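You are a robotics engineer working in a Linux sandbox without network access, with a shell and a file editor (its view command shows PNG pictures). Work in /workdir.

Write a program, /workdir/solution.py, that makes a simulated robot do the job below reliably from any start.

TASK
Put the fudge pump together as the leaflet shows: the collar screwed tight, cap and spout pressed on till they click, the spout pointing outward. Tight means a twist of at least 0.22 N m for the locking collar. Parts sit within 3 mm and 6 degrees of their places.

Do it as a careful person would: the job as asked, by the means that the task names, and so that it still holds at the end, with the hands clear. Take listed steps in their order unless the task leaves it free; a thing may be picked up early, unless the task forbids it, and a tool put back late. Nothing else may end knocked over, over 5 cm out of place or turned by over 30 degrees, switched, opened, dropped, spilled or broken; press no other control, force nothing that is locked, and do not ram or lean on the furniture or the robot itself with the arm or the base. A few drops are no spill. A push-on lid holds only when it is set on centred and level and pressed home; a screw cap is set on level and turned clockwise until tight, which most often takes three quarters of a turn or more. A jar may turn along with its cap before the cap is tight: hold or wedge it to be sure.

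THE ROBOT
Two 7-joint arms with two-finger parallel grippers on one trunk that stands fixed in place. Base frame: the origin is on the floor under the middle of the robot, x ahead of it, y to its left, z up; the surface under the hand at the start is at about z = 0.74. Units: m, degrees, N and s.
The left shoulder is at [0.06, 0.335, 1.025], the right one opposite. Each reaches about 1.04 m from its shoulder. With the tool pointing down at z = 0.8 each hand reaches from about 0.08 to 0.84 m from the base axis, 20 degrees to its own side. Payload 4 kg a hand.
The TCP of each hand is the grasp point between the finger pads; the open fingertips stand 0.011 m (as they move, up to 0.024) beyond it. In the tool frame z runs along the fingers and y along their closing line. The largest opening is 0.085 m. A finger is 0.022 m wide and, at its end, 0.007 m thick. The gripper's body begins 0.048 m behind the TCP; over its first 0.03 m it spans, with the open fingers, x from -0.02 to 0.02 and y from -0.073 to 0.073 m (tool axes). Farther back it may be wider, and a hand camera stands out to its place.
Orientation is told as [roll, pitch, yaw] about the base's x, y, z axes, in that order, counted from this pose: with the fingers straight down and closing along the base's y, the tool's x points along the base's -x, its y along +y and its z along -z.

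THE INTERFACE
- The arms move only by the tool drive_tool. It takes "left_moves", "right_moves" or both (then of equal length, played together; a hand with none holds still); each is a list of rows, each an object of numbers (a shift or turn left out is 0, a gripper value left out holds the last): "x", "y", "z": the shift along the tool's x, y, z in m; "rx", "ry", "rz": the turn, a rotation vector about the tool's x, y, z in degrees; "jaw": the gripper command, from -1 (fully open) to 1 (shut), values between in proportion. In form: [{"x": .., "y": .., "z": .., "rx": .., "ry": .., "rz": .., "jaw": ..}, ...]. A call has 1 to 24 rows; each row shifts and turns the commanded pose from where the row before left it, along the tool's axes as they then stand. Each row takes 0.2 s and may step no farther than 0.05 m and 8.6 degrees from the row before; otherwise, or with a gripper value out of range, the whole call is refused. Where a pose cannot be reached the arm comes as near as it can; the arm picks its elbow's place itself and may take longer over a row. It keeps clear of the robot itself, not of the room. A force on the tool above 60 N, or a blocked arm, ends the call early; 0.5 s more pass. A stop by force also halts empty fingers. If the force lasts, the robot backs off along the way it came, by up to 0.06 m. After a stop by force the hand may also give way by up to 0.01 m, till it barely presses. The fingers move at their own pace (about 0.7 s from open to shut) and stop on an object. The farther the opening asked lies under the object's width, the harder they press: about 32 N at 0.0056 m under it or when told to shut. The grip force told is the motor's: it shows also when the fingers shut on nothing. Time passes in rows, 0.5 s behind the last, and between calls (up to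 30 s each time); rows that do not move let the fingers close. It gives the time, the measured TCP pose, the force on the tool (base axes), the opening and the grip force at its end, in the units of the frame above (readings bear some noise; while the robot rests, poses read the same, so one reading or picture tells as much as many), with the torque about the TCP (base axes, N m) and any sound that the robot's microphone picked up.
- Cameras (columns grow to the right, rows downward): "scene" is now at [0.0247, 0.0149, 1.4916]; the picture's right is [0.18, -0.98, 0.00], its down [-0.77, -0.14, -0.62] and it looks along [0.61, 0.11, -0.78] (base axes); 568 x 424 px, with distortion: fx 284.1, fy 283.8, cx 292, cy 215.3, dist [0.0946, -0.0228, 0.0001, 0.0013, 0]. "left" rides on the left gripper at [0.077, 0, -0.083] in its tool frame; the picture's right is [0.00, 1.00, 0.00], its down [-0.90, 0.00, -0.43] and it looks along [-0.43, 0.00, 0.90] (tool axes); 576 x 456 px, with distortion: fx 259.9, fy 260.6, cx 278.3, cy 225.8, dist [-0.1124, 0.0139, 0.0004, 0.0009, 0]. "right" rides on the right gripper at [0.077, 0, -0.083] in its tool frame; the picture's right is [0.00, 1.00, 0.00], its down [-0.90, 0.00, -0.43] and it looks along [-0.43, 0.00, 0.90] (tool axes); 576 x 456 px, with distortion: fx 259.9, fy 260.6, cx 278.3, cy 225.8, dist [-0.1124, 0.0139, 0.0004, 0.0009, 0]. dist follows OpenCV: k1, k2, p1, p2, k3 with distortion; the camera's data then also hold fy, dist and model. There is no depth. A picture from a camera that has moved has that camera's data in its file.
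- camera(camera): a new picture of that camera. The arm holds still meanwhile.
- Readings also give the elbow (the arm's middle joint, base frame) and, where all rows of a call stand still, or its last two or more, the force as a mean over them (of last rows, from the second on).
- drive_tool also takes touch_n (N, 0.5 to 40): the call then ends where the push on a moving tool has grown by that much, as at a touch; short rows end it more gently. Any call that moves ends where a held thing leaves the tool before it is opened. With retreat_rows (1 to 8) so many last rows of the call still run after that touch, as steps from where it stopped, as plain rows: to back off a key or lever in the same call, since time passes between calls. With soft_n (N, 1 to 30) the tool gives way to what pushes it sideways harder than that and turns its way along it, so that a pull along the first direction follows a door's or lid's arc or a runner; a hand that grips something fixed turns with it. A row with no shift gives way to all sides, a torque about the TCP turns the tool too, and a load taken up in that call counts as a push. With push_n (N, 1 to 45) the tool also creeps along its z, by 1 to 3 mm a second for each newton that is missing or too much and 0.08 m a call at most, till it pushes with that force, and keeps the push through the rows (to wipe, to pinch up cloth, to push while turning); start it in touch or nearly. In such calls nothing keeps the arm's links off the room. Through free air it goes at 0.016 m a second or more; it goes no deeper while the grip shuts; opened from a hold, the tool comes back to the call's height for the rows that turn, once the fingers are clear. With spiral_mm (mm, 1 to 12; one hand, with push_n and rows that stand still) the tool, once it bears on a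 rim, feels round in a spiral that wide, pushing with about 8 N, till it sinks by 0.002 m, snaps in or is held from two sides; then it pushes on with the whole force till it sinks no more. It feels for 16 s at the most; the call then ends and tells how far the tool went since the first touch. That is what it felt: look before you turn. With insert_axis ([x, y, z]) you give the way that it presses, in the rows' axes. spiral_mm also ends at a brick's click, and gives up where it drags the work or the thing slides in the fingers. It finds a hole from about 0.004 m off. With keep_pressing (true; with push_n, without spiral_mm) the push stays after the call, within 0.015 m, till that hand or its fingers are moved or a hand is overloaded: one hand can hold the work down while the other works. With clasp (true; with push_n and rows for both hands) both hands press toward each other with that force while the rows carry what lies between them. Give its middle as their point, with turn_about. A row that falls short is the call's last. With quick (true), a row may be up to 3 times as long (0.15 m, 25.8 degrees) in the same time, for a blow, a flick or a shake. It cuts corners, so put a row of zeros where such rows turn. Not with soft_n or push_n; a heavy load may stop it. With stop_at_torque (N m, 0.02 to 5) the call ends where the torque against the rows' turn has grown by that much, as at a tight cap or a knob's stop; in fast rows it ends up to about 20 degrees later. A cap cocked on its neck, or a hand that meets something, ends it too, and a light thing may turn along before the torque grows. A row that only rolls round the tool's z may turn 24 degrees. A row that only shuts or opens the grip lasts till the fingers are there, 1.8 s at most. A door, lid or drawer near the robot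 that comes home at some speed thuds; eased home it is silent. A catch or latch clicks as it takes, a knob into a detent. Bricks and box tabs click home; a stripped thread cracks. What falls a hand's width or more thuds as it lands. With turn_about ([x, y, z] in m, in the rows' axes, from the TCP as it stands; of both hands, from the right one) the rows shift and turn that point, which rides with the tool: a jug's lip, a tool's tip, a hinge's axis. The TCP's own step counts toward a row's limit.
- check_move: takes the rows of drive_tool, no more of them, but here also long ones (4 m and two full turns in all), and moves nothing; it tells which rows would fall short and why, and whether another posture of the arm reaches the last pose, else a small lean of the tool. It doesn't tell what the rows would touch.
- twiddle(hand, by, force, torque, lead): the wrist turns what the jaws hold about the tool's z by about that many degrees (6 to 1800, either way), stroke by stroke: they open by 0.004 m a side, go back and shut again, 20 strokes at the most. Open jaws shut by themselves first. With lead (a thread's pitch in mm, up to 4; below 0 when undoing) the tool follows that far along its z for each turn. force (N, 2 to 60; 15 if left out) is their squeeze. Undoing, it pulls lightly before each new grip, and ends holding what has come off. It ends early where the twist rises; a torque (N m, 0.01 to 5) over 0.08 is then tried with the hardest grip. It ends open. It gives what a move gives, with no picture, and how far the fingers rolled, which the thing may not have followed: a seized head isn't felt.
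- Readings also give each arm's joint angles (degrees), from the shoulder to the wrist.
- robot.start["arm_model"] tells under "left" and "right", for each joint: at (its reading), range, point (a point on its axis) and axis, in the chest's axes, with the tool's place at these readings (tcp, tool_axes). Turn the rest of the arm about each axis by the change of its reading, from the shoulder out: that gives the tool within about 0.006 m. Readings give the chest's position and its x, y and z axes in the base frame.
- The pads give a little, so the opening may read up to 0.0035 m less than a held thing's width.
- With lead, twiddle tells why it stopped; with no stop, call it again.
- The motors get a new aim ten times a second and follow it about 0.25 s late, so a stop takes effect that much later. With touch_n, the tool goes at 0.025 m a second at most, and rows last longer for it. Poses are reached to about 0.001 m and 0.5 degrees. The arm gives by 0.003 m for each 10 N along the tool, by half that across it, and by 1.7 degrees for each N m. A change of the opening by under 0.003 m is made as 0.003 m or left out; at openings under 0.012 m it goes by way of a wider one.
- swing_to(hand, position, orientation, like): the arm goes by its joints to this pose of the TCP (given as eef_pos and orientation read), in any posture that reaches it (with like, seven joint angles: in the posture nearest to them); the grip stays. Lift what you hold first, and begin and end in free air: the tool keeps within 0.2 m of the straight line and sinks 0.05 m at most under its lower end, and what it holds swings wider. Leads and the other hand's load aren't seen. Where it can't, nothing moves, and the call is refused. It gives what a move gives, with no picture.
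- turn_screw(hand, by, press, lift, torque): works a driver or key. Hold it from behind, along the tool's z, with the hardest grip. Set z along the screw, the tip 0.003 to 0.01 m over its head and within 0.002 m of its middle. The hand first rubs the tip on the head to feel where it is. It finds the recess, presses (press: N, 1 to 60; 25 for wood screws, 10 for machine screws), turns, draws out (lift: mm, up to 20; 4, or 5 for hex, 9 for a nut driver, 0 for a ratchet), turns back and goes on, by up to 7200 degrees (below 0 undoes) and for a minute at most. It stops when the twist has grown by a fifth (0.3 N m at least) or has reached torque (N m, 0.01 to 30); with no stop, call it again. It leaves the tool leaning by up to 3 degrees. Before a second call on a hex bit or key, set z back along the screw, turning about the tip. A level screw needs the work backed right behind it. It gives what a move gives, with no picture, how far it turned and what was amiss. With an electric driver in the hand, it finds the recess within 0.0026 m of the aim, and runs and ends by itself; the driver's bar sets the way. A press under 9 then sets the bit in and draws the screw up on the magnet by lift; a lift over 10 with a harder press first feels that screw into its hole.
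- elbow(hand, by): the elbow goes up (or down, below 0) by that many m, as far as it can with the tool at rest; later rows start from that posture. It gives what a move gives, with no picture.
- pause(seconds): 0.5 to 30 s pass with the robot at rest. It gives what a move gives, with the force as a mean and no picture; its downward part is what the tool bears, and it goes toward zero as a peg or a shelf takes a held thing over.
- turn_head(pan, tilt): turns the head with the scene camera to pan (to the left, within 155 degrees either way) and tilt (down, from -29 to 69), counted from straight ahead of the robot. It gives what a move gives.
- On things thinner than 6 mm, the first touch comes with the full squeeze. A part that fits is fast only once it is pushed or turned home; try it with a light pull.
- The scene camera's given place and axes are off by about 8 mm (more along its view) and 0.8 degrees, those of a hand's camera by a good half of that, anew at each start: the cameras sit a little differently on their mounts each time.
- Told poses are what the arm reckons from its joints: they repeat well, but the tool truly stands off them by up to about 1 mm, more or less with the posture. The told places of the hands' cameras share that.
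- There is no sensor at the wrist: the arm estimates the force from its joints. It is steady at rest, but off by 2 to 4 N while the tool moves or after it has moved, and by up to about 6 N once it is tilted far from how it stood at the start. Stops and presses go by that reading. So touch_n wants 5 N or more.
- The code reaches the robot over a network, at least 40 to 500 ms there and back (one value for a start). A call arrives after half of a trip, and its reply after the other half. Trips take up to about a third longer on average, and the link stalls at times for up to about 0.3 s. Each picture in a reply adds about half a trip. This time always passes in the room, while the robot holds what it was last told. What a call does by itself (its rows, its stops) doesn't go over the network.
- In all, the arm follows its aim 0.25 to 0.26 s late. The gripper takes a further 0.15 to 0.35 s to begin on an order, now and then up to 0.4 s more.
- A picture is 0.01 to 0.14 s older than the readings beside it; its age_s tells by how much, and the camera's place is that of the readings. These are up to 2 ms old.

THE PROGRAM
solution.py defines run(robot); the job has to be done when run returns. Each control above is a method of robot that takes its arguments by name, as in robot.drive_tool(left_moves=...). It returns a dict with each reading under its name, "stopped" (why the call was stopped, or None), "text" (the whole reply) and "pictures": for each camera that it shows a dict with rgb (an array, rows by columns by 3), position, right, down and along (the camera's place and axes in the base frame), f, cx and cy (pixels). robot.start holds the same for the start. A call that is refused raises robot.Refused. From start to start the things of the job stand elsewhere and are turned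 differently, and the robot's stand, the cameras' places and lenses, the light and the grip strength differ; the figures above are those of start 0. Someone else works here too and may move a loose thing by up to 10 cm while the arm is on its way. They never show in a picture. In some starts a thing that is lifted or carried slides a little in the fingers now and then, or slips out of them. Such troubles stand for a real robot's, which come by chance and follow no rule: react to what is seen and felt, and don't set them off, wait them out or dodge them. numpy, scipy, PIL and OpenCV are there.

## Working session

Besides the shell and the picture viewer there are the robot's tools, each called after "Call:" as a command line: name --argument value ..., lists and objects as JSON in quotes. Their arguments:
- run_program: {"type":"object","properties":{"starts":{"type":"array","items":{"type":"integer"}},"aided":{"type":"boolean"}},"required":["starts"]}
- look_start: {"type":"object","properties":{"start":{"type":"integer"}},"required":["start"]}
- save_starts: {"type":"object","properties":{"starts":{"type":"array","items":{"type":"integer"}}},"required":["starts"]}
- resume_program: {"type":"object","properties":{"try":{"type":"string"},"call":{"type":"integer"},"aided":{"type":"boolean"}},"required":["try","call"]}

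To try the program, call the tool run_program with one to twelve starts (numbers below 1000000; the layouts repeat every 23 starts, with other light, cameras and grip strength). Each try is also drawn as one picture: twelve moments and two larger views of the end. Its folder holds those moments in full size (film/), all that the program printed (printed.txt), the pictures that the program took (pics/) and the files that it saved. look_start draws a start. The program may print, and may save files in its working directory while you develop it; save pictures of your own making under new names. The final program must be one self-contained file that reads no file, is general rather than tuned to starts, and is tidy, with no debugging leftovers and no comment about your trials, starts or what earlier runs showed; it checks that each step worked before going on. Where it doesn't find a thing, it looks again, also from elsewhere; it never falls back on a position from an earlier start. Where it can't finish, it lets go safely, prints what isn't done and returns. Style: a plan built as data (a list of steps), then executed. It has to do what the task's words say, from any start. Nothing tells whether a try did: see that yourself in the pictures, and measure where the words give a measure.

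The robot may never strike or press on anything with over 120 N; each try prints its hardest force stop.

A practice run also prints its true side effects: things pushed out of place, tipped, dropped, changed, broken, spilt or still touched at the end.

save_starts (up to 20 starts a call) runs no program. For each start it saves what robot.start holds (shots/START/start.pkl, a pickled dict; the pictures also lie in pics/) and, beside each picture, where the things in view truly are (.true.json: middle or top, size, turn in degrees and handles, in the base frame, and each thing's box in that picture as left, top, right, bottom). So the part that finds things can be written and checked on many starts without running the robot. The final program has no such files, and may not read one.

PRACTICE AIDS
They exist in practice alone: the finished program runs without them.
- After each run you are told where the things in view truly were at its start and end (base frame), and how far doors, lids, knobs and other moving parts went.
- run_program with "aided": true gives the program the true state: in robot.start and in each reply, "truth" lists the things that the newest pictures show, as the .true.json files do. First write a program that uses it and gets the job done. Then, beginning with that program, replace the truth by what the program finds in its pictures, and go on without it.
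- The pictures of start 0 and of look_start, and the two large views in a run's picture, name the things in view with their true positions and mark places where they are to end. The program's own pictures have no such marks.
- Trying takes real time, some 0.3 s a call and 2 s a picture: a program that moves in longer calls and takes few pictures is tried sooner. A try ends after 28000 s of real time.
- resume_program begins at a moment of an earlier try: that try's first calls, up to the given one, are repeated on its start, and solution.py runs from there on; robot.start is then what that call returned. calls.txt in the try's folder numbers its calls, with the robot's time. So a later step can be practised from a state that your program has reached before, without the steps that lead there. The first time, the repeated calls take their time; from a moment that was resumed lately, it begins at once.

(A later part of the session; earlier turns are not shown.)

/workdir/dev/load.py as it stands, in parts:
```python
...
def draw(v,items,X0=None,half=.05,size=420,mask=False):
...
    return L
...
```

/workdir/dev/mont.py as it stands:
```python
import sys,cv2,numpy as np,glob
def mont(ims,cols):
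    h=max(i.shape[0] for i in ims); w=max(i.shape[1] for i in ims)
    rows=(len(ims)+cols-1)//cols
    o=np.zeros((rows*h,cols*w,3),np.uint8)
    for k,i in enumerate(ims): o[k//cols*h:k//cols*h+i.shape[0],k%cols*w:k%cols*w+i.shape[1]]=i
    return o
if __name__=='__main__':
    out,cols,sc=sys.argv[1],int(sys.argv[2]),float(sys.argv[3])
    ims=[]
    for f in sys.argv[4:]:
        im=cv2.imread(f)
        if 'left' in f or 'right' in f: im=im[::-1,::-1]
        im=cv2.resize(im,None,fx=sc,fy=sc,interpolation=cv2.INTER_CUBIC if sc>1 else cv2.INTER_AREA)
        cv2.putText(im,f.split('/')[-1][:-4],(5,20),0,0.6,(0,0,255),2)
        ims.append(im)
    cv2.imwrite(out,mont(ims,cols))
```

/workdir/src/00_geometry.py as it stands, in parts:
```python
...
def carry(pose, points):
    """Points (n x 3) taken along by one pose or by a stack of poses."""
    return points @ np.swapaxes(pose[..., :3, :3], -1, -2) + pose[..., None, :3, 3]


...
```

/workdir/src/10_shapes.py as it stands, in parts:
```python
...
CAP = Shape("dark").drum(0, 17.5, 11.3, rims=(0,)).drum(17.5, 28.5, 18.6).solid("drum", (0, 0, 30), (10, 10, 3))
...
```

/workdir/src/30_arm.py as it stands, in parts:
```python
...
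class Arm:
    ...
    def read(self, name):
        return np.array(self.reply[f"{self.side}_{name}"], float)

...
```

```bash
cd /workdir; cat src/50_job.py src/60_plan.py
```

```text
# ---------------------------------------------------------------- doing the job

TOUCH = 7             # the rise in force that counts as a touch, in N


class Worker:
    """Gets about, looks at things, and takes and leaves them."""

    def __init__(self, robot, things):
        self.arms = [Arm(robot, "left"), Arm(robot, "right")]
        self.scene = Scene(things)
        self.pump = self.scene.pump
        self.planner = Planner(self.scene, self.arms)
        self.views = []

    def travel(self, arm, goal, swivel=0):
        for other in self.arms:
            if other is not arm:
                self.park(other)
        self.move(arm, goal, swivel)

    def move(self, arm, goal, swivel):
        *vias, last = self.planner.route(arm, goal, swivel)
        for via in vias:
            if min(np.abs(via - arm.joints).max(), np.abs(via - last).max()) > 1:
                arm.swing(via)
        arm.swing(last, goal)
        arm.rest()

    def park(self, arm):
        if not arm.parked:
            self.move(arm, frame(leaning(0, 10), (0.36, 1.4 * arm.shoulder[1], 1.02)), 0)
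            arm.parked = True

    def survey(self):
        """Pictures of the whole table."""
        views, height = [], 0.93 + max(self.pump.shape.skin[:, 2].max() - 0.12, 0)
        stops = [(0.41, 0.13), (0.56, 0.13), (0.71, 0.13), (0.71, 0.39), (0.56, 0.39), (0.41, 0.39)]
        for arm in self.arms:
            shots = []
            for x, y in stops:
                place = (x - 0.01 * self.planner.whim, 0.03 + y * np.sign(arm.shoulder[1]), height)
                self.travel(arm, frame(leaning(0, 10 + (x > 0.7) * (15 + 200 * (height - 0.93))), place))
                arm.open_wide()
                shots.append((arm.picture(), arm.pose))
            if arm.mount is MOUNT:
                arm.mount = calibrated_mount([picture for picture, _ in shots])
            views += [View(picture, tool, arm.mount, OPEN) for picture, tool in shots]
        return views

    def take_stock(self, *_):
        """Finds the things whose places are not known."""
        self.views = []
        views = self.survey()
        self.scene.update(views)
        for thing in self.scene.things:
            if thing.pose is None:
                self.scene.find(thing, views)
        if self.pump.pose is None:
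            raise Setback("the pump's body is not to be seen")

    def look_round(self, point, skip, count=3, straight=False):
        """New views of a point, by which all things in sight but those to skip are followed."""
        self.views = []
        for choice in self.planner.viewpoints(point, skip, count, straight):
            self.travel(choice.arm, choice.tool, choice.swivel)
            choice.arm.open_wide()
            self.views.append(choice.arm.look())
        if not self.views:
            raise Setback("there is no place to look from")
        self.scene.update(self.views, skip)

    def inspect(self, thing):
        """Finds a thing anew from close by: first where it was, then further off, then anywhere."""
        for _ in range(4):
            if thing.pose is None:
                self.take_stock()
            if thing.pose is None:
                break
            self.look_round(thing.place, [thing])
            if self.scene.find(thing, self.views, 0.02):
                return
            if not self.scene.find(thing, self.views, 0.15):
                thing.forget()
        raise Setback(f"the {thing.name} is not to be seen")

    def sight_pump(self, views):
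        """Corrects the pump's pose."""
        self.pump.pose[2, 3] = TABLE
        if self.scene.gone(self.pump, views):
            self.scene.find(self.pump, views, 0.13)
            raise Setback("the pump has been moved")
        self.scene.refit(self.pump, views)
        self.pump.pose = levelled(self.pump.pose)

    def sight_load(self, arm, view):
        """Corrects where the held part sits between the fingers."""
        part, pivot, views = arm.load, arm.handle.middle, [view.exclude([])]
        pose = arm.pose @ arm.held
        closing, along = arm.pose[:3, 1], (pose @ arm.handle.pose)[:3, 2]
        axes = np.c_[np.cross(closing, along), closing, along]
        tipping, rolling = 3 * bool(part.tilts) + 0.01, 3 * (not part.round) + 0.01
        slid = climbed(part.shape, pose[None], views, (3, 0.2, 2, 0.2, 2 * tipping, rolling),
                       np.repeat([4, 2.5, 1.5], 4), pivot, axes)[0][0]
        fits = np.array([refined(part.shape, start, views, (1.5, 0.2, 0.7, 0.2, tipping, rolling), pivot, axes)
                         for start in (pose, slid)])
        part.pose = fits[np.argmax(likeness(part.shape, fits, views, 1.0) * (1.15, 1))]
        arm.held = inverse(arm.pose) @ part.pose

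    def grasp(self, part, choice, handle, pose):
        """Comes to a handle, looks once more, shuts the fingers on it and lifts the part."""
        arm, part.pose = choice.arm, pose
        self.travel(arm, backed(choice.tool, STANDOFF + 0.01), choice.swivel)
        arm.jaw(handle.width * MM + SLACK)
        view = arm.look()
        if self.scene.update([view], [part]) or self.scene.gone(part, [view]):
            raise Setback("something has been moved")
        self.scene.refit(part, self.views + [view])
        if part.round:
            part.pose = unspun(pose, part.pose, handle.middle)
        tool = unspun(pose, part.pose, handle.middle) @ inverse(pose) @ choice.tool
        arm.reach(backed(tool, 0.025))
        if arm.glide(tool, 0.005, touch_n=TOUCH + 1):
            if arm.miss(tool) > 3 * MM:
                raise Setback(f"the fingers met something on the way to the {part.name}")
            arm.glide(raised(arm.pose, 1.5 * MM))
        elif arm.miss(tool) > 0.8 * MM:
            arm.glide(tool)
        arm.jaw(0)
        if not handle.fits(arm.opening):
            raise Setback(f"the fingers did not shut on the {part.name} as they should")
        arm.load, arm.handle, arm.held = part, handle, handle.squared(inverse(arm.pose) @ part.pose)
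        self.lift(arm)
        return arm

    def lift(self, arm):
        """Raises the hand straight up till it and its load are clear of everything."""
        rises = np.arange(0.03, 0.15, 0.01)
        clear = self.scene.room(raised(arm.pose, rises[:, None]), arm.bulk(), [arm.load]) > 0
        arm.glide(raised(arm.pose, rises[np.argmax(clear)]), 0.01)
        arm.check_load()

    def carry_over(self, arm, goal):
        """Brings the load to where the camera sees the goal; gives the index of the pose chosen."""
        choice = self.planner.placing(arm, arm.load, arm.handle, arm.held, goal)
        if not np.isfinite(choice.cost):
            raise Setback(f"the {arm.load.name} cannot be set down as it sits in the hand")
        self.travel(arm, stood_back(raised(goal.poses[choice.index], goal.rise) @ inverse(arm.held)), choice.swivel)
        arm.check_load()
        return choice.index

    def set_down(self, arm):
        """Leaves the load on a free place of the table."""
        goal = self.planner.table_goal(arm.load, arm.handle, arm.held)
        pose = goal.poses[self.carry_over(arm, goal)]
        self.sight_load(arm, arm.look())
        arm.reach(raised(pose, goal.rise) @ inverse(arm.held), 2 * MM)
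        idle = arm.upthrust()
        arm.glide(raised(pose, -4 * MM) @ inverse(arm.held), 0.003, touch_n=TOUCH)
        arm.release(idle)

    def move_aside(self, part):
        found = self.planner.picking(part, aside=True)
        if not found:
            raise Setback(f"the {part.name} cannot be grasped where it lies")
        self.set_down(self.grasp(part, *found))

    def holder(self, part):
        return next((arm for arm in self.arms if arm.load is part), None)

    def recover(self):
        """After a setback: notes what the hands still hold, and takes them back from whatever they are at."""
        for arm in self.arms:
            if arm.parked:
                continue
            arm.rest()
            hemmed = self.planner.gaps(arm, arm.joints[None])[0][0] < 0.012
            if arm.load:
                arm.load.pose = arm.pose @ arm.held
                if not arm.handle.fits(arm.opening):
                    arm.load.pose[2, 3], arm.load = TABLE, None
            if hemmed and arm.load:
                self.lift(arm)
            elif hemmed:
                arm.jaw(min(arm.opening + SLACK * (arm.read("finger_force") > 3), OPEN))
                arm.glide(backed(arm.pose, STANDOFF), 0.01)

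    def stand_clear(self, *_):
        for arm in self.arms:
            if arm.load:
                self.set_down(arm)
        for arm in self.arms:
            self.park(arm)


class Fitter(Worker):
    """The actions that the plan names. Each can be run again after a setback, and leaves out what is done."""

    def on_seat(self, part, height, yaw=0):
        return self.pump.pose @ part.seat.local(height, yaw)

    def near_seat(self, part):
        return part.pose is not None and np.linalg.norm((part.pose - self.on_seat(part, 0))[:2, 3]) < 0.03

    def sight_seat(self, part):
        """Looks for a part on its seat; gives its height over home and its yaw, or None if it is not there."""
        seat, before = part.seat, part.pose
        part.pose = self.on_seat(part, seat.home, heading(before[:3, 0]) - heading(self.pump.pose[:3, 0]))
        self.look_round(part.place, [part, self.pump], 1 if seat.drops else 3, seat.drops)
        self.sight_pump(self.views)
        home, views = self.on_seat(part, seat.home), [view.exclude([]) for view in self.views]
        shape = part.shape if seat.drops else part.shape.plus(self.pump.shape, inverse(seat.local(seat.home)), False)
        rises, yaws = (0,) if seat.drops else (0, 3, 6, 9), (0,) if part.round else range(0, 360, 6)
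        starts = np.array([raised(home, rise * MM) @ spin(yaw) for rise in rises for yaw in yaws])
        starts = starts[np.argsort(-likeness(shape, starts, views, 2))[:4]]
        sigmas = (0.7, 0.7, 0 if seat.drops else 1.5, 0, 0, 0 if part.round else 3)
        fits, scores = climbed(shape, starts, views, sigmas, np.repeat([2, 1.4, 1], 3), np.zeros(3))
        self.score = scores.max()
        if scores.max() < SEEN:
            part.pose = before
            return None
        part.pose = fits[scores.argmax()]
        return (part.pose - home)[2, 3], wrapped(heading(part.pose[:3, 0]) - heading(home[:3, 0]))

    def take(self, part):
        """Grasps a part that is not on its seat yet, if need be by way of a free place on the table."""
        if self.holder(part) or self.near_seat(part) and self.sight_seat(part):
            return
        for _ in range(4):
            self.inspect(part)
            found = self.planner.picking(part)
            if found:
                return self.grasp(part, *found)
            self.move_aside(part)
        raise Setback(f"the {part.name} cannot be brought to the pump")

    def gauge(self, ball):
        """The fingers tell which of the two balls it is."""
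        arm = self.holder(ball)
        if arm:
            ball.seat = OUTLET_VALVE if arm.opening < arm.handle.width * MM else INLET_VALVE

    def make_room(self, *_):
        """Moves aside the parts that the finished pump would hem in."""
        finished = Thing("finished pump", FINISHED, (0, 0, 0), pose=self.pump.pose)
        for part in self.scene.known():
            if part.seat and np.linalg.norm((part.place - self.pump.place)[:2]) < 0.2:
                self.scene.things.append(finished)
                hemmed = not self.planner.picking(part) and not self.planner.picking(part, aside=True)
                self.scene.things.remove(finished)
                if hemmed:
                    self.inspect(part)
                    self.move_aside(part)

    def rod_offset(self, view):
        """How far the top of the plunger's rod stands beside the barrel's axis."""
        top = self.pump.pose @ shift(np.array([BARREL, 0, ROD_TOP]) * MM)
        fit = climbed(ROD, top[None], [view], (1.5, 1.5, 0, 0, 0, 0), (2, 2, 1.5, 1, 1), np.zeros(3))[0][0]
        return (refined(ROD, fit, [view], (1, 1, 0.2, 0.5, 0.5, 0.01), np.zeros(3)) - top)[:3, 3] * (1, 1, 0)

    def line_up(self, arm):
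        """Brings the load to just over its last mouth; gives its yaw there."""
        part, seat = arm.load, arm.load.seat
        yaw = seat.yaws[self.carry_over(arm, self.planner.seat_goal(part))]
        view = arm.look()
        self.sight_load(arm, view)
        if len(seat.mouths) == 1:
            self.sight_pump([view])
        offset = shift(self.rod_offset(view) if seat.mouths == (ROD_TOP,) else np.zeros(3))
        for mouth in seat.mouths:
            arm.reach(offset @ self.on_seat(part, mouth + 9, yaw) @ inverse(arm.held))
            arm.check_load()
            view = arm.look()
            self.sight_load(arm, view)
            if mouth != seat.mouths[0]:
                self.pump.pose = levelled(refined(self.pump.shape, self.pump.pose, [view],
                                                  (1, 1, 0.2, 0.01, 0.01, 1), self.pump.pivot))
            arm.reach(offset @ self.on_seat(part, mouth + 4, yaw) @ inverse(arm.held), 0.4 * MM)
        return yaw

    def put(self, part):
        """Lowers a held part onto its seat and leaves it there."""
        arm, seat = self.holder(part), part.seat
        if not arm:
            return
        end = self.on_seat(part, seat.end, self.line_up(arm)) @ inverse(arm.held)
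        idle, arm.sounds = arm.upthrust(), ""
        arm.glide(end if seat.drops else raised(end, -5 * MM), 0.003, touch_n=TOUCH)
        if arm.above(end) > 3 * MM and seat.feel:
            arm.feel()
        if seat.click and arm.above(end) < 5 * MM:
            arm.press(seat.click)
        short = arm.above(end)
        if short > 3 * MM or seat.click and not arm.heard_click():
            arm.ease(idle)
            raise Setback(f"the {part.name} stopped {short / MM:.1f} mm short of its seat")
        arm.release(idle)

    def tighten(self, collar):
        """Screws the collar down, bearing on it so that the body cannot turn along."""
        seat, handle, stroke = collar.seat, collar.handles[0], 120
        opening, yaws = handle.width * MM + 6 * MM, np.arange(0.0, 360, 15)
        grip = backed(frame(leaning(0, 0), (handle.span[0] + 1) * MM * Z), fingertip(opening))
        stations = [self.on_seat(collar, seat.end, yaws - turned) @ grip for turned in (0, stroke / 2, stroke)]
        costs = self.planner.crowding(stations[0], opening, [collar])
        choice = cheapest(self.planner.options(self.arms, [raised(stations[0], 0.025), *stations], costs))
        if not np.isfinite(choice.cost):
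            raise Setback("the collar cannot be reached from above")
        arm, height = choice.arm, seat.end
        self.travel(arm, choice.tool, choice.swivel)
        self.sight_pump([arm.look()])
        arm.jaw(opening)
        idle, stops = arm.upthrust(), 0
        for _ in range(18):
            tool = self.on_seat(collar, height, yaws[choice.index]) @ grip
            arm.reach(tool)
            arm.jaw(0)
            if not handle.fits(arm.opening):
                raise Setback("the fingers did not shut on the collar")
            stop = arm.orbit(self.on_seat(collar, 0)[:3, 3], -stroke, 5.1, push_n=20, stop_at_torque=0.3)
            height = np.clip(height + arm.above(tool) / MM, seat.home, seat.end)
            arm.ease(idle)
            arm.jaw(opening)
            stops = stops + 1 if stop else 0
            if stops == 2:
                break
        arm.glide(raised(arm.pose, 0.025), 0.01)
        if stops < 2:
            raise Setback("the collar does not come tight")

    def turn_spout(self, spout):
        """Turns the spout outward on its tube by its level pipe, and presses it home if the grip allows."""
        seen, width = self.sight_seat(spout), 12 * MM
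        if not seen:
            raise Setback("the spout is not on its tube")
        centre, off = self.on_seat(spout, spout.seat.end), seen[1]
        along, side, lean = np.array(list(product((7, 20, 32), (0, 180), (0, 15, 30, -15)))).T
        grips = backed(frame(leaning(side, lean), np.c_[along, 0 * along, 0 * along + 57] * MM), 0.013)
        stations = [centre @ spin(off * share) @ grips for share in (1, 0.5, 0)]
        costs = (along > 7) * 5 + np.abs(lean) / 15
        costs += sum(self.planner.crowding(station, width + SLACK, [spout]) for station in stations)
        choice = cheapest(self.planner.options(self.arms, [backed(stations[0], STANDOFF), *stations], costs))
        if not np.isfinite(choice.cost):
            raise Setback("the spout cannot be reached from above")
        arm = choice.arm
        self.travel(arm, choice.tool, choice.swivel)
        arm.jaw(width + SLACK)
        arm.reach(stations[0][choice.index], step=0.006, touch_n=TOUCH + 3)
        idle, arm.sounds = arm.upthrust(), ""
        arm.jaw(0)
        if abs(arm.opening - width) > 3 * MM:
            raise Setback("the fingers did not shut on the spout")
        arm.orbit(centre[:3, 3], -off)
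        if along[choice.index] == 7:
            arm.press(30)
            arm.ease(idle)
        arm.jaw(width + SLACK)
        arm.glide(backed(arm.pose, STANDOFF), 0.01)
        spout.pose = centre
        return arm.heard_click()

    def click_outward(self, spout):
        if not any(self.turn_spout(spout) for _ in range(3)):
            raise Setback("the spout does not click")

    def accept(self, part):
        """Checks by sight that a part sits at home; from then on it counts as a piece of the pump."""
        seen = self.sight_seat(part)
        if not seen or seen[0] > 2.5 * MM or abs(seen[1]) > 6 and not part.round:
            raise Setback(f"the {part.name} is not seen in its place")
        if not part.seat.drops:
            self.pump.shape = self.pump.shape.plus(part.shape, part.seat.local(part.seat.home))
        self.scene.things.remove(part)
# ---------------------------------------------------------------- the plan

SEEN = -1
INLET_VALVE = Seat(BARREL, 15, (NECK_TOP,), NECK_TOP + 1, drops=True)
OUTLET_VALVE = Seat(TUBE, 94, (TUBE_TOP,), TUBE_TOP + 1, drops=True)


def inventory():
    """The things on the table, in the order in which they are searched for: the plainest to see first."""
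    ring = dict(shape=RING, anchor=(0, 0, 7), tilts=(30, 90), sure=0.3, flips=True,
                handles=(Handle(25.7, (0, 14), (1.5, 3, 5), 35, (0, 180, 90)),))
    ball = dict(shape=BALL, anchor=(0, 0, 8), grid=2.5, sure=0.35, seat=INLET_VALVE,
                handles=(Handle(15.8, (6, 9), (1.5, 3, 4.5), 0),))
    return [
        Thing("leaflet", LEAFLET, (20, 0, 40), rolls=120, grid=6, facing=30),
        Thing("small board", SMALL_BOARD, (0, 0, 8), rolls=60, grid=7),
        Thing("large board", LARGE_BOARD, (0, 0, 8), rolls=60, grid=7),
        Thing("body", BODY, (BARREL, 0, NECK_TOP), rolls=24, grid=5),
        Thing("cover", COVER, (-54.5, 0, 12), (9,), rolls=36, grid=5, round=False,
              seat=Seat(BARREL + 6.5, 100, (ROD_TOP, NECK_TOP), feel=False, yaws=(0,)),
              handles=(Handle(14.8, (3, 19), (5, 7), 12, foot=(-54.5, 0, 0),
                              bearings=(0, 20, -20, 40, -40, 180, 160, -160, 140, -140)),)),
        Thing("first ring", seat=Seat(BARREL, 138, (ROD_TOP,)), **ring),
        Thing("second ring", seat=Seat(BARREL, 152, (ROD_TOP,)), **ring),
        Thing("cap", CAP, (0, 0, 23), (70, 180), sure=0.3, seat=Seat(BARREL, 176, (ROD_TOP,), click=16),
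              handles=(Handle(37.1, (18, 28), (10, 13), 35, (0, 70)), Handle(22.6, (0, 17), (-6, -9), None, (70,)))),
        Thing("collar", COLLAR, (0, 0, 25), (10, 110, 180), grid=4, seat=Seat(BARREL, 104, (ROD_TOP,), 110),
              handles=(Handle(39.2, (20, 34), (21, 23), 35, (0, 90)), Handle(53.2, (0, 19), (2, -6), None, (0, 90)))),
        Thing("plunger", PLUNGER, (0, 0, 9), (96,), seat=Seat(BARREL, 72, (NECK_TOP,)),
              handles=(Handle(11.5, (70, 116), (75, 92), 35, (0, 96)), Handle(11.5, (20, 70), (24, 40), None, (0, 96)),
                       Handle(33.8, (0, 18), (-2, 2), None, (96,)))),
        Thing("spout", SPOUT, (0, 0, 10), (98, -98), rolls=45, round=False,
              seat=Seat(TUBE, 104, (TUBE_TOP,), 105.5, yaws=tuple(range(-105, 106, 15)), yaw_cost=0.01),
              handles=(Handle(28.8, (1, 21), (3, 6), 82, (100,)), Handle(11.9, (22, 50), (25,), 82, (100,)),
                       Handle(11.9, (10, 42), (12, 18), None, (90,), foot=(0, 0, 61.6), pitch=87.7))),
        Thing("spring", SPRING, (0, 0, 25), (90,), rolls=3, sure=0.28, flips=True,
              seat=Seat(BARREL, 22, (NECK_TOP,), 91, drops=True),
              handles=(Handle(33.1, (25, 50), (30, 34), 35, (0, 180, 90)),)),
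        Thing("first ball", **ball),
        Thing("second ball", **ball),
    ]


# The leaflet's steps: what is to be done, with which part, and by which actions.
PLAN = [
    ("find the parts", None, ("take_stock",)),
    ("drop one valve ball in", "first ball", ("take", "gauge", "put", "accept")),
    ("drop the other valve ball in", "second ball", ("take", "gauge", "put", "accept")),
    ("put the spring in", "spring", ("take", "put", "accept")),
    ("put the plunger in", "plunger", ("take", "put", "accept")),
    ("make room round the pump", None, ("make_room",)),
    ("put the cover on", "cover", ("take", "put", "accept")),
    ("screw the collar on tight", "collar", ("take", "put", "tighten", "accept")),
    ("put the first ring on", "first ring", ("take", "put", "accept")),
    ("put the second ring on", "second ring", ("take", "put", "accept")),
    ("press the cap on", "cap", ("take", "put", "accept")),
    ("press the spout on, pointing outward", "spout", ("take", "put", "click_outward", "accept")),
]
LAST_STEP = ("take the hands away", None, ("stand_clear",))


def attempt(fitter, step, tries=6):
    """Carries a step out, trying again after setbacks; tells whether it is done."""
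    what, name, actions = step
    for count in range(tries):
        try:
            fitter.planner.whim = 0.7 * count
            if count:
                fitter.recover()
            for action in actions:
                getattr(fitter, action)(fitter.scene.named.get(name))
            return True
        except Setback as setback:
            print(f"{what}: {setback}")
    return False


def run(robot):
    fitter, steps = Fitter(robot, inventory()), list(PLAN)
    while steps and attempt(fitter, steps[0]):
        steps.pop(0)
    if not attempt(fitter, LAST_STEP, 3):
        print("The hands could not be taken away.")
    print("Not done: " + "; ".join(step[0] for step in steps) if steps else "The pump is put together.")
```

```bash
cd /workdir; cat dev/devtail.py dev/build.py dev/load.py; ls runs; ls runs/020_start1
```

```text
# ======== development only
import pickle as _pk, time as _tm
np.set_printoptions(precision=1, suppress=True, linewidth=250)
_LOG=[]; _TXT=open('trace.txt','w'); _ST={'step':'','truth':{},'n':0,'job':None}
def _say(*a):
    print(*a,file=_TXT,flush=True)
def _truth(r):
    for t in r.get('truth') or []: _ST['truth'][t['name']]=t
_call=Arm.call
def _c(self,control,**a):
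    _ST['n']+=1
    try: s=_call(self,control,**a)
    except Setback as e: _say('  REFUSED',str(e)[:300]); raise
    r=self.reply; h=self.side; m=a.get(h+'_moves'); ex={k:v for k,v in a.items() if k not in(h+'_moves','hand','position','orientation','like','seconds','insert_axis')}
    if control!='pause' or r.get('heard'):
        _say(f"  {_ST['n']} t{r['time']:.0f} {h[0]} {control[:5]}",len(m) if m else '',('jaw' if m and 'jaw' in m[0] else ''),ex or '',self.pose[:3,3]*1000,'F',self.read('contact_force'),'Mz %.2f'%self.read('moment')[2],'w %.1f'%(self.opening*1000),(s or '')[:90],r.get('heard') or '',self.joints.round().astype(int) if control=='swing_to' else '')
    return s
Arm.call=_c
def _pic(self):
    self.rest(); _ST['n']+=1
    r=self.robot.camera(camera=self.side); p=r['pictures'][self.side]; _truth(r)
    q=dict(p); q['rgb']=cv2.imencode('.png',p['rgb'])[1]
    job=_ST['job']
    e=dict(n=_ST['n'],step=_ST['step'],side=self.side,pic=q,tool=self.pose,mount=self.mount,w=self.opening,truth=r.get('truth'),load=self.load and self.load.name,held=self.held,poses={t.name:None if t.pose is None else t.pose.copy() for t in job.scene.things})
    with open('looks.pkl','ab') as f: _pk.dump(e,f)
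    _say(f"  {_ST['n']} picture"); return p
Arm.picture=_pic
_TN={'body':'pump body','cover':'pump cover','cap':'plunger cap','collar':'locking collar','plunger':'pump plunger','spout':'pump spout','spring':'pump spring','small board':'small drying board','large board':'large drying board'}
def _err(th,pose=None):
    pose=th.pose if pose is None else pose
    ts=[t for t in _ST['last'] if t['name']==_TN.get(th.name) or ('ball' in th.name and 'ball' in t['name']) or (th.name.endswith(' ring') and 'portion' in t['name'])] if _ST.get('last') else []
    if pose is None or not ts: return 'at %s'%(None if pose is None else pose[:3,3]*1000)
    def d(t): return (carry(pose,np.array([(.024,0,.035) if 'spout' in t['name'] else (0,0,.008) if 'ball' in t['name'] else (0,0,t['size'][2]/2)]))[0]-t['centre'])*1000
    t=min(ts,key=lambda t:np.linalg.norm(d(t)))
    return f"err {d(t)} tilt {tilt(pose):.1f}/{t['tilt']}"+('' if th.round and th.name!='body' else f" yaw {wrapped(heading(pose[:3,0])-t['yaw']):.1f}")
_tr=_truth
def _truth(r):
    if r.get('truth'):
        keep=[t for t in _ST.get('last',[]) if t['name'] not in [u['name'] for u in r['truth']]]
        _ST['last']=r['truth']+keep
_se=searched
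def searched(thing,views,area,floor):
    t=_tm.time(); p,s=_se(thing,views,area,floor); _say(f' searched {thing.name} {len(views)}v {np.ptp(area,axis=0)[0]:.2f} score {s.max(initial=0):.2f}',_err(thing,p[s.argmax()]) if len(p) else None,f'{_tm.time()-t:.1f}s'); return p,s
def _wrap(cls,name,after):
    f=getattr(cls,name)
    def g(self,*a,**k):
        t=_tm.time(); r=f(self,*a,**k); x=after(self,r,*a,**k)
        if x: _say(' '+name,x,f'{_tm.time()-t:.1f}s' if cls is Planner else '')
        return r
    setattr(cls,name,g)
_wrap(Scene,'refit',lambda s,r,th,v:f'{th.name} {_err(th)}')
_wrap(Scene,'gone',lambda s,r,th,v:r and th.name)
_wrap(Fitter,'sight_load',lambda s,r,arm,v:f'{arm.load.name} {_err(arm.load)} like {likeness(arm.load.shape,arm.load.pose[None],[v],1.)[0]:.2f} held {arm.held[:3,3]*1000} {np.degrees(np.arctan2(arm.held[0,2],-arm.held[2,2])):.1f}')
_wrap(Fitter,'rod_offset',lambda s,r,v:f"{r*1000} {_err(s.scene.named['plunger'],shift(r/2)@s.pump.pose@shift((-.012,0,.072)))}")
_wrap(Fitter,'sight_seat',lambda s,r,p:f'{p.name} score {s.score:.2f} '+('None' if r is None else f'dz {r[0]*1000:.1f} yaw {r[1]:.1f} {_err(p)}'))
_wrap(Arm,'above',lambda s,r,t:f'{r*1000:.1f}')
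_wrap(Planner,'picking',lambda s,r,p,aside=False:f'{p.name} aside={aside} NONE' if not r else f'{p.name} aside={aside} {r[0].arm.side} cost {r[0].cost:.1f} swivel {r[0].swivel} w {r[1].width} lean {np.degrees(np.arctan2((inverse(r[0].tool)@r[2])[0,2],-(inverse(r[0].tool)@r[2])[2,2])):.0f} bearing {heading(r[0].tool[:3,0]+r[0].tool[:3,2]):.0f}')
_att=attempt
def attempt(job,step,tries=6):
    _ST['job']=job; _ST['step']=step[0]; _say('==',step[0],_ST['n'])
    with open('states.pkl','ab') as f: _pk.dump(dict(n=_ST['n'],step=step[0],poses={t.name:t.pose for t in job.scene.things},mounts=[a.mount for a in job.arms],parked=[a.parked for a in job.arms],seats={t.name:t.seat is OUTLET_VALVE for t in job.scene.named.values()}),f)
    if STOP and step[0].startswith(STOP): raise SystemExit
    return _att(job,step,min(tries,TRIES))
_init=Setback.__init__
def _si(self,m): _say(' SETBACK',m[:200]); _init(self,m)
Setback.__init__=_si
_run=run
def run(robot):
    try:
        if RESUME: return _resume(robot)
        _run(robot)
    except SystemExit: pass
def _resume(robot):
    job,steps=Fitter(robot,inventory()),list(PLAN); st=RESUME; _ST['n']=st['n']
    while steps[0][0]!=st['step']:
        w,p,a=steps.pop(0)
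        if p:
            part=job.scene.named[p]; job.scene.things.remove(part)
            if not part.seat.drops: job.pump.shape=job.pump.shape.plus(part.shape,part.seat.local(part.seat.home))
    for t in job.scene.things: t.pose=None if st['poses'][t.name] is None else np.array(st['poses'][t.name])
    for a,m,p in zip(job.arms,st['mounts'],st['parked']): a.mount=np.array(m); a.parked=p
    while steps and attempt(job,steps[0]): steps.pop(0)
    attempt(job,LAST_STEP,3); print('left',len(steps))
import glob,sys,pickle,numpy as np
# build.py [final] | [STOP=..] [TRIES=..] [RESUME=run:step-prefix]
s='\n\n\n'.join(open(f).read().strip('\n') for f in sorted(glob.glob('/workdir/src/*.py')))+'\n'
o=dict(a.split('=',1) for a in sys.argv[1:] if '=' in a)
def stream(f):
    with open(f,'rb') as h:
        while True:
            try: yield pickle.load(h)
            except EOFError: return
if 'final' not in sys.argv:
    R=None
    if 'RESUME' in o:
        run,pre=o['RESUME'].split(':'); R=[x for x in stream(f'/workdir/runs/{run}/states.pkl') if x['step'].startswith(pre)][0]
        R['poses']={k:None if v is None else v.tolist() for k,v in R['poses'].items()}; R['mounts']=[m.tolist() for m in R['mounts']]; print('resume at call',R['n'])
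    s+=open('/workdir/dev/devtail.py').read()+f"\nSTOP={o.get('STOP','')!r}\nTRIES={o.get('TRIES',6)}\nRESUME={R!r}\n"
open('/workdir/solution.py','w').write(s); compile(s,'solution.py','exec'); print(s.count('\n'),'lines')
import glob,pickle,time,sys
for f in sorted(glob.glob('/workdir/src/*.py')): exec(compile(open(f).read(),f,'exec'))
np.set_printoptions(precision=2,suppress=True,linewidth=200)
sys.path.insert(0,'/workdir/dev')
from mont import mont
def rpy2R(o): return Rotation.from_euler('xyz',o,degrees=True).as_matrix()@np.diag([-1.,1,-1])
def logviews(run,start,mode='eef'):
    L=[e for e in pickle.load(open(f'/workdir/runs/{run}/log.pkl','rb')) if e[1]!='scene']
    M={}
    for h in('left','right'):
        ps=[e[2] for e in L if e[1]==h and e[4][h+'_gripper_width']>.0845]
        if len(ps)<3: ps=[pickle.load(open(f'/workdir/shots/{start}/start.pkl','rb'))['pictures'][h]]
        M[h]=calibrated_mount(ps[:8])
    out=[]
    for n,c,p,t,r in L:
        T=frame(rpy2R(r[c+'_orientation']),r[c+'_eef_pos']) if mode=='eef' else frame(np.c_[p['right'],p['down'],p['along']],p['position'])@inverse(MOUNT)
        v=View(p,T,M[c],r[c+'_gripper_width']); v.rgb=p['rgb']; v.truth=t or []; v.side=c; v.w=r[c+'_gripper_width']; out.append(v)
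    return out,M
def draw(v,items,X0=None,half=.05,size=420,mask=False):
    im=np.ascontiguousarray(v.rgb[...,::-1]).copy()
    if mask: im[~v.free]=im[~v.free]*.7+np.array([60,0,60])
    if X0 is None: c=v.rgb.shape[1]/2+.5j*v.rgb.shape[0]; s=size/v.rgb.shape[1]; wh=(size,int(v.rgb.shape[0]*s))
    else:
        l=carry(inverse(v.pose),np.array([X0])); c=v.lens.pixels(l)[0]; s=size/2/(half/l[0,2]*260); wh=(size,size)
    o=wh[0]/2+.5j*wh[1]
    im=cv2.warpAffine(im,np.array([[-s,0,o.real+s*c.real],[0,-s,o.imag+s*c.imag]]),wh,flags=cv2.INTER_CUBIC)
    for sh,pose in items:
        rel=inverse(v.pose)@pose; P,_=sh.outline(inverse(rel)[:3,3]); q=v.lens.pixels(carry(rel,P)); q=q[v.at(~v.hand,q)]
        for u in o-s*(q-c): cv2.circle(im,(int(u.real*8),int(u.imag*8)),9,(0,0,255),-1,cv2.LINE_AA,3)
    return im
NAMES={'large valve ball':'BALL','small valve ball':'BALL','pump spring':'SPRING','pump plunger':'PLUNGER','pump cover':'COVER','portion ring':'RING','locking collar':'COLLAR','plunger cap':'CAP','pump spout':'SPOUT','pump body':'BODY','fudge pump leaflet':'LEAFLET','large drying board':'LARGE_BOARD','small drying board':'SMALL_BOARD'}
def tcentre(t):
    return np.array({'pump spout':(.024,0,.035)}.get(t['name'],(0,0,t['size'][2]/2)))
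def tposes(t):
    """candidate poses from a truth entry"""
    c=tcentre(t)
    if t['name']=='fudge pump leaflet':
        R=turn(Z,t['yaw']+90); return frame(R,np.r_[t['centre'][:2],TABLE]-R@(.0965,0,0))[None]
    if t['tilt']<1 or 'ball' in t['name']: R=turn(Z,t['yaw'])[None]
    else:
        R=np.array([turn(turn(Z,a)@X,t['tilt'])@turn(Z,b) for a in range(0,360,6) for b in (range(0,360,6) if t['name'] in('pump spout','pump cover') else [0])])
        if t['name'] in('pump spout','pump cover'): R=R[np.abs(wrapped(heading(R[:,:,0])-t['yaw']))<6]
    return frame(R,np.array(t['centre'])-R@c)
def tfit(t,views):
    sh=globals()[NAMES[t['name']]]; P=tposes(t)
    p=P[np.argmax(likeness(sh,P,views,1.5))] if len(P)>1 else P[0]
    return sh,p
def fscore(sh,pose,views,blur=1.):
    tot=n=0
    for v in views:
        if not hasattr(v,'ev'): v.ev={}
        k=(sh.colour,blur)
        if k not in v.ev: v.ev[k]=v.evidence(sh.colour,blur)
        rel=inverse(v.pose)@pose; P,T=sh.outline(inverse(rel)[:3,3]); px,nm=v.lens.edges(carry(rel,P),T@rel[:3,:3].T)
        f=sampled(v.ev[k],px[None])[0]; n2=nm*nm
        tot+=(f[:,0]*n2.real+f[:,1]*n2.imag).sum(); n+=f[:,3].sum()
    return tot/(n+1)
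def near(V,c,n):
    c=np.array(c)
    d=[np.linalg.norm(v.pose[:3,3]-c) if v.at(~v.hand,v.lens.pixels(carry(inverse(v.pose),c[None])))[0] and carry(inverse(v.pose),c[None])[0,2]>.03 else 9 for v in V]
    return [V[i] for i in np.argsort(d)[:n] if d[i]<9]
def stream(f):
    with open(f,'rb') as h:
        while True:
            try: yield pickle.load(h)
            except EOFError: return
def looks(run):
    L=list(stream(f'/workdir/runs/{run}/looks.pkl'))
    for e in L: e['pic']['rgb']=cv2.imdecode(e['pic']['rgb'],1)
    return L
def mkview(e,mount=None):
    v=View(e['pic'],e['tool'],e['mount'] if mount is None else mount,e['w']); v.rgb=e['pic']['rgb']; v.truth=e['truth'] or []; v.side=e['side']; v.e=e; return v
def surveyviews(L):
    M={h:calibrated_mount([e['pic'] for e in L[:12] if e['side']==h]) for h in('left','right')}
    return [mkview(e,M[e['side']]) for e in L[:12]],M
def rss():
    return [int(re.search(k+r':\s+(\d+)',s).group(1))//1024 for k in('VmRSS','VmHWM')]
TN={'body':'pump body','cover':'pump cover','cap':'plunger cap','collar':'locking collar','plunger':'pump plunger','spout':'pump spout','spring':'pump spring','small board':'small drying board','large board':'large drying board'}
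def alltruth(L):
    out=[]
    for e in L[::-1]:
        for t in e['truth'] or []:
            if not any(u['name']==t['name'] and (t['name']!='portion ring' or np.linalg.norm(np.subtract(u['centre'],t['centre']))<.01) for u in out): out.append(t)
    return out
def err(th,T,pose=None):
    pose=th.pose if pose is None else pose
    ts=[t for t in T if t['name']==TN.get(th.name) or ('ball' in th.name and 'ball' in t['name']) or (th.name.endswith(' ring') and 'portion' in t['name'])]
    if pose is None or not ts: return None
    def d(t): return (carry(pose,np.array([(.024,0,.035) if 'spout' in t['name'] else (0,0,.008) if 'ball' in t['name'] else (0,0,t['size'][2]/2)]))[0]-t['centre'])*1000
    t=min(ts,key=lambda t:np.linalg.norm(d(t)))
    return np.r_[d(t),tilt(pose),t['tilt'],wrapped(heading(pose[:3,0])-t['yaw'])]
003_start0
004_start0
005_start0
006_start1
007_start1
008_start1
009_start1
010_start1
011_start1
012_start1
013_start1
014_start1
015_start1
016_start1
017_start0
017_start10
017_start11
017_start12
017_start2
017_start3
017_start4
017_start5
017_start6
017_start7
017_start8
017_start9
018_start0
018_start1
018_start10
018_start11
018_start2
018_start3
018_start4
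018_start5
018_start6
018_start7
018_start8
018_start9
019_start12
019_start13
019_start14
019_start15
019_start16
019_start17
019_start18
019_start19
019_start20
019_start21
019_start22
020_start1
020_start10
020_start19
calls.txt
film
film.png
looks.pkl
pics
printed.txt
solution.py
states.pkl
trace.txt
```

```bash
cd /workdir; grep -n "==" runs/020_start10/trace.txt; awk '/== press the cap/,0' runs/020_start10/trace.txt | cut -c1-220 | head -90
```

```text
1:== find the parts 0
58:== drop one valve ball in 54
104:== drop the other valve ball in 113
146:== put the spring in 169
194:== put the plunger in 235
243:== make room round the pump 300
246:== put the cover on 300
304:== screw the collar on tight 386
517:== put the first ring on 736
569:== put the second ring on 808
623:== press the cap on 882
685:== take the hands away 959
== press the cap on 882
  883 t1382 l swing    [ 519.   349.9 1027.6] F [ 2.5 -0.6  0.1] Mz 0.03 w 85.3   [-3 14  2 96 -4 59 18]
  884 t1384 l swing    [ 359.3  469.3 1020.3] F [ 2.5 -0.4  0.3] Mz 0.04 w 85.3   [-23  -1   7 114  -6  59  32]
  886 t1388 r swing    [ 473.9 -283.8  894.7] F [-1.4 -0.9 -0.5] Mz -0.20 w 85.3   [  4  17   0 120  -6  28  18]
  889 picture
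  890 t1393 r swing    [ 434.  -149.7  894.9] F [-1.4 -0.8  0.9] Mz -0.23 w 85.3   [ 30  17   2 121   5  27 -16]
  893 picture
  894 t1398 r swing    [ 415.8 -228.2 1009.9] F [-1.1  0.3  1.2] Mz 0.00 w 85.3   [ 18   1   3 115   0  49   1]
  897 picture
 searched cap 3v 0.04 score 0.86 err [ 0.6  0.5 -0.5] tilt 0.0/0 0.3s
 refit cap err [ 0.2  0.2 -0.4] tilt 0.0/0 
 picking cap aside=False left cost 0.0 swivel 0 w 37.1 lean 35 bearing -131 1.8s
  898 t1405 r swing    [ 409.3 -360.  1014.8] F [-0.8  0.5  0.9] Mz -0.07 w 85.3   [  6   0  14 114  -3  54  17]
  899 t1407 r swing    [ 359.7 -469.8 1020.9] F [0.3 0.1 1.5] Mz 0.11 w 85.3   [-26  -1   4 114  -6  59  33]
  901 t1412 l swing    [570.3 201.5 993.2] F [2.5 0.  1.5] Mz -0.13 w 85.3   [  5  29   1  80 -19  69  68]
  902 t1414 l swing    [ 490.2 -184.1  895.7] F [-0.6  1.6  2.2] Mz 0.11 w 85.3   [ 34  60  -2  46 -33  80 104]
  903 t1416 l swing    [ 491.5 -183.6  820.1] F [-1.2 -1.2  2.7] Mz 0.02 w 85.3   [ 35  65   0  49 -37  74 110]
  905 t1418 l drive 1 jaw  [ 491.6 -183.4  820.4] F [-1.2 -1.   2.4] Mz 0.12 w 49.1   
  908 picture
 refit cap err [ 0.2  0.1 -0.3] tilt 0.0/0 
  909 t1422 l drive 2   [ 480.1 -197.5  795.2] F [0.3 0.1 1.3] Mz -0.05 w 49.1   
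  911 t1425 l drive 5  {'touch_n': 8} [ 470.9 -207.9  775.1] F [-0.5  1.6  2.5] Mz 0.14 w 49.1   
  913 t1428 l drive 1 jaw  [ 470.8 -207.9  775.1] F [-0.4  1.7  2.3] Mz 0.18 w 37.7   
  915 t1431 l drive 4   [ 471.2 -208.   804.9] F [ 0.8 -0.1  1.5] Mz -0.10 w 37.7   
  917 t1433 l swing    [ 470.7 -207.4  917.1] F [-0.2 -0.9  2.5] Mz -0.11 w 37.7   [ 37  58  -1  45 -34  81 101]
  918 t1436 l swing    [606.9 185.9 979. ] F [-0.1 -0.4  1.9] Mz -0.02 w 37.7   [ -4  43  -2  66 -33  82 112]
  919 t1438 l swing    [664.3 169.9 978.7] F [ 0.5 -0.8  2.5] Mz -0.06 w 37.7   [ -2  52  -2  48 -33  88 105]
  922 picture
 sight_load cap err [0.3 1.7 3.1] tilt 12.2/0 like 0.56 held [-16.9  -0.1  27.3] 47.2 
 refit body err [ 0.1  0.4 -0. ] tilt 0.0/0 yaw -0.4 
 rod_offset [-0.  0.  0.] err [ 0.4  0.4 -0. ] tilt 0.0/0 
  923 t1442 l drive 4   [652.9 109.8 969.6] F [1.1 1.4 3.5] Mz -0.04 w 37.7   
  926 picture
 sight_load cap err [0.2 2.5 1.9] tilt 0.3/12 like 0.64 held [-16.6  -0.   27.2] 46.9 
  927 t1446 l drive 1   [653.3 109.9 965.2] F [0.6 0.3 2.7] Mz -0.05 w 37.7   
  929 t1448 l drive 1   [653.6 108.9 964.9] F [-0.7  0.4  1.8] Mz -0.02 w 37.7   
  931 t1450 l drive 1   [653.  109.9 964.7] F [ 0.  -0.2  3.8] Mz -0.21 w 37.7   
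  933 t1453 l drive 8  {'touch_n': 7} [653.1 110.  964.5] F [-0.5 -0.4  4.9] Mz -0.02 w 37.7 stopped in row 4 (left hand): the force on the tool changed by as much as was asked; the c  
 above 17.7 
  935 t1461 l drive 2  {'push_n': 8, 'spiral_mm': 3} [654.1 114.3 953.4] F [0.3 0.3 3.3] Mz -0.05 w 37.7 stopped in row 2 (left hand): it sank and bears again, or is held from two sides; the comm  
 above 6.8 
 above 6.8 
 SETBACK the cap stopped 6.8 mm short of its seat
  938 t1465 l drive 4   [654.2 114.1 983. ] F [ 0.2 -0.3 -0.9] Mz -0.18 w 37.7   
  940 t1468 l swing    [666.4 171.8 975.6] F [0.6 0.  1.3] Mz -0.07 w 37.7   [ -6  56  -2  47 -43  92 111]
  943 picture
 sight_load cap err [0.7 2.6 2.4] tilt 0.1/12 like 0.60 held [-16.4  -0.   27.1] 46.9 
 refit body err [-0.9  0.1 -0. ] tilt 0.0/0 yaw -1.7 
 rod_offset [0.2 0.2 0. ] err [-0.2  1.2 -0. ] tilt 0.0/0 
  944 t1473 l drive 4   [651.9 109.8 969.1] F [ 0.6 -0.5  1.9] Mz -0.19 w 37.7   
  946 t1475 l drive 1   [652.4 108.8 969.1] F [ 0.5 -1.   3. ] Mz -0.16 w 37.7   
  948 t1477 l drive 1   [653.8 109.4 970.4] F [ 1.3 -1.6  2.4] Mz -0.23 w 37.7   
  950 t1479 l drive 1   [652.4 110.1 969.2] F [ 1.1 -2.3  2. ] Mz -0.21 w 37.7   
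  953 picture
 sight_load cap err [0.5 1.7 2.3] tilt 0.1/12 like 0.63 held [-16.4  -0.   26.9] 47.0 
  954 t1483 l drive 1   [653.  109.1 964.6] F [ 0.6 -0.1  4.5] Mz 0.04 w 37.7   
  956 t1485 l drive 8  {'touch_n': 7} [653.5 109.3 964.5] F [0.1 0.9 4.2] Mz -0.03 w 37.7 stopped in row 4 (left hand): the force on the tool changed by as much as was asked; the c  
 above 18.1 
  958 t1494 l drive 2  {'push_n': 8, 'spiral_mm': 3} [654.8 112.5 953.3] F [0.7 0.  3.8] Mz -0.23 w 37.7 stopped in row 2 (left hand): it sank and bears again, or is held from two sides; the comm  
 above 7.0 
 above 7.0 
 SETBACK the cap stopped 7.0 mm short of its seat
== take the hands away 959
  960 t1497 l swing    [ 655.1  112.2 1002.1] F [1.  0.3 1.9] Mz -0.20 w 37.7   [ -2  54  -5  47 -42  91 106]
  961 t1499 l swing    [ 504.1  142.3 1002.6] F [ 1.6 -2.4  2.3] Mz -0.32 w 37.7   [ -3  40  -3  75 -38  92 128]
  962 t1500 l swing    [504.6 141.8 810.1] F [ 0.7 -1.   1.9] Mz -0.11 w 37.7   [  0  56   1  82 -42  75 145]
  965 picture
 sight_load cap err [1.5 2.3 2.6] tilt 0.2/12 like 0.68 held [-16.4  -0.   27. ] 46.9 
  966 t1505 l drive 4   [472.7  88.  810. ] F [1.8 0.  1.6] Mz -0.28 w 37.7   
  968 t1510 l drive 15  {'touch_n': 7} [472.4  87.1 775. ] F [ 0.6 -1.8  5.8] Mz -0.13 w 37.7 stopped in row 14 (left hand): the force on the tool changed by as much as was asked; the   
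  970 t1512 l drive 1   [472.6  87.3 775.9] F [ 0.7 -0.6  4.8] Mz -0.12 w 37.7   
  972 t1514 l drive 1   [472.3  87.4 778.3] F [ 0.3 -1.3  4.1] Mz -0.17 w 37.7   
  974 t1516 l drive 1 jaw  [472.3  87.4 778. ] F [ 0.2 -1.3  4.5] Mz -0.17 w 49.1   
  976 t1520 l drive 5   [489.  115.9 808.6] F [ 1.3 -1.6  2. ] Mz -0.33 w 49.1   
  978 t1522 l swing    [489.3 115.1 903.3] F [-0.3  0.9  1.2] Mz -0.05 w 49.1   [  1  46  -1  84 -40  79 136]
  979 t1526 l swing    [461.1 310.1 965.8] F [ 1.5 -1.   2.3] Mz -0.15 w 49.1   [-13  22   1  99 -23  69  84]
  980 t1529 l swing    [ 360.   468.8 1020.3] F [ 3.4  0.3 -0.2] Mz 0.01 w 49.1   [-27  -1   3 114  -6  59  32]
```

```bash
cd /workdir; cat > dev/c1.py <<'E'
exec(open('/workdir/dev/load.py').read())
ims=[]
for run in ('020_start10','020_start1'):
    L=[e for e in looks(run) if e['step'].startswith('press the cap')]
    print([(e['n'],e['load']) for e in L])
    first=[e for e in L if e['load']][0]
    pre=[e for e in L if not e['load']][:4]
    for e in pre[2:4]:
        v=mkview(e); p=e['poses']['cap']; ims.append(draw(v,[(CAP,p)],p[:3,3]+.02*Z,.035,380))
    v=mkview(first); p=first['tool']@first['held']
    c=carry(p,np.array([[0,0,.018]]))[0]
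    ims.append(draw(v,[],c,.035,380)); ims.append(draw(v,[(CAP,p)],c,.035,380))
cv2.imwrite('/workdir/pics/c1.png',np.vstack([np.hstack(ims[:4]),np.hstack(ims[4:])]))
E
python dev/c1.py
```

```text
[(889, None), (893, None), (897, None), (908, None), (922, 'cap'), (926, 'cap'), (943, 'cap'), (953, 'cap')]
[(863, None), (867, None), (871, None), (879, None), (898, 'cap'), (902, 'cap'), (924, 'cap'), (930, 'cap')]
```

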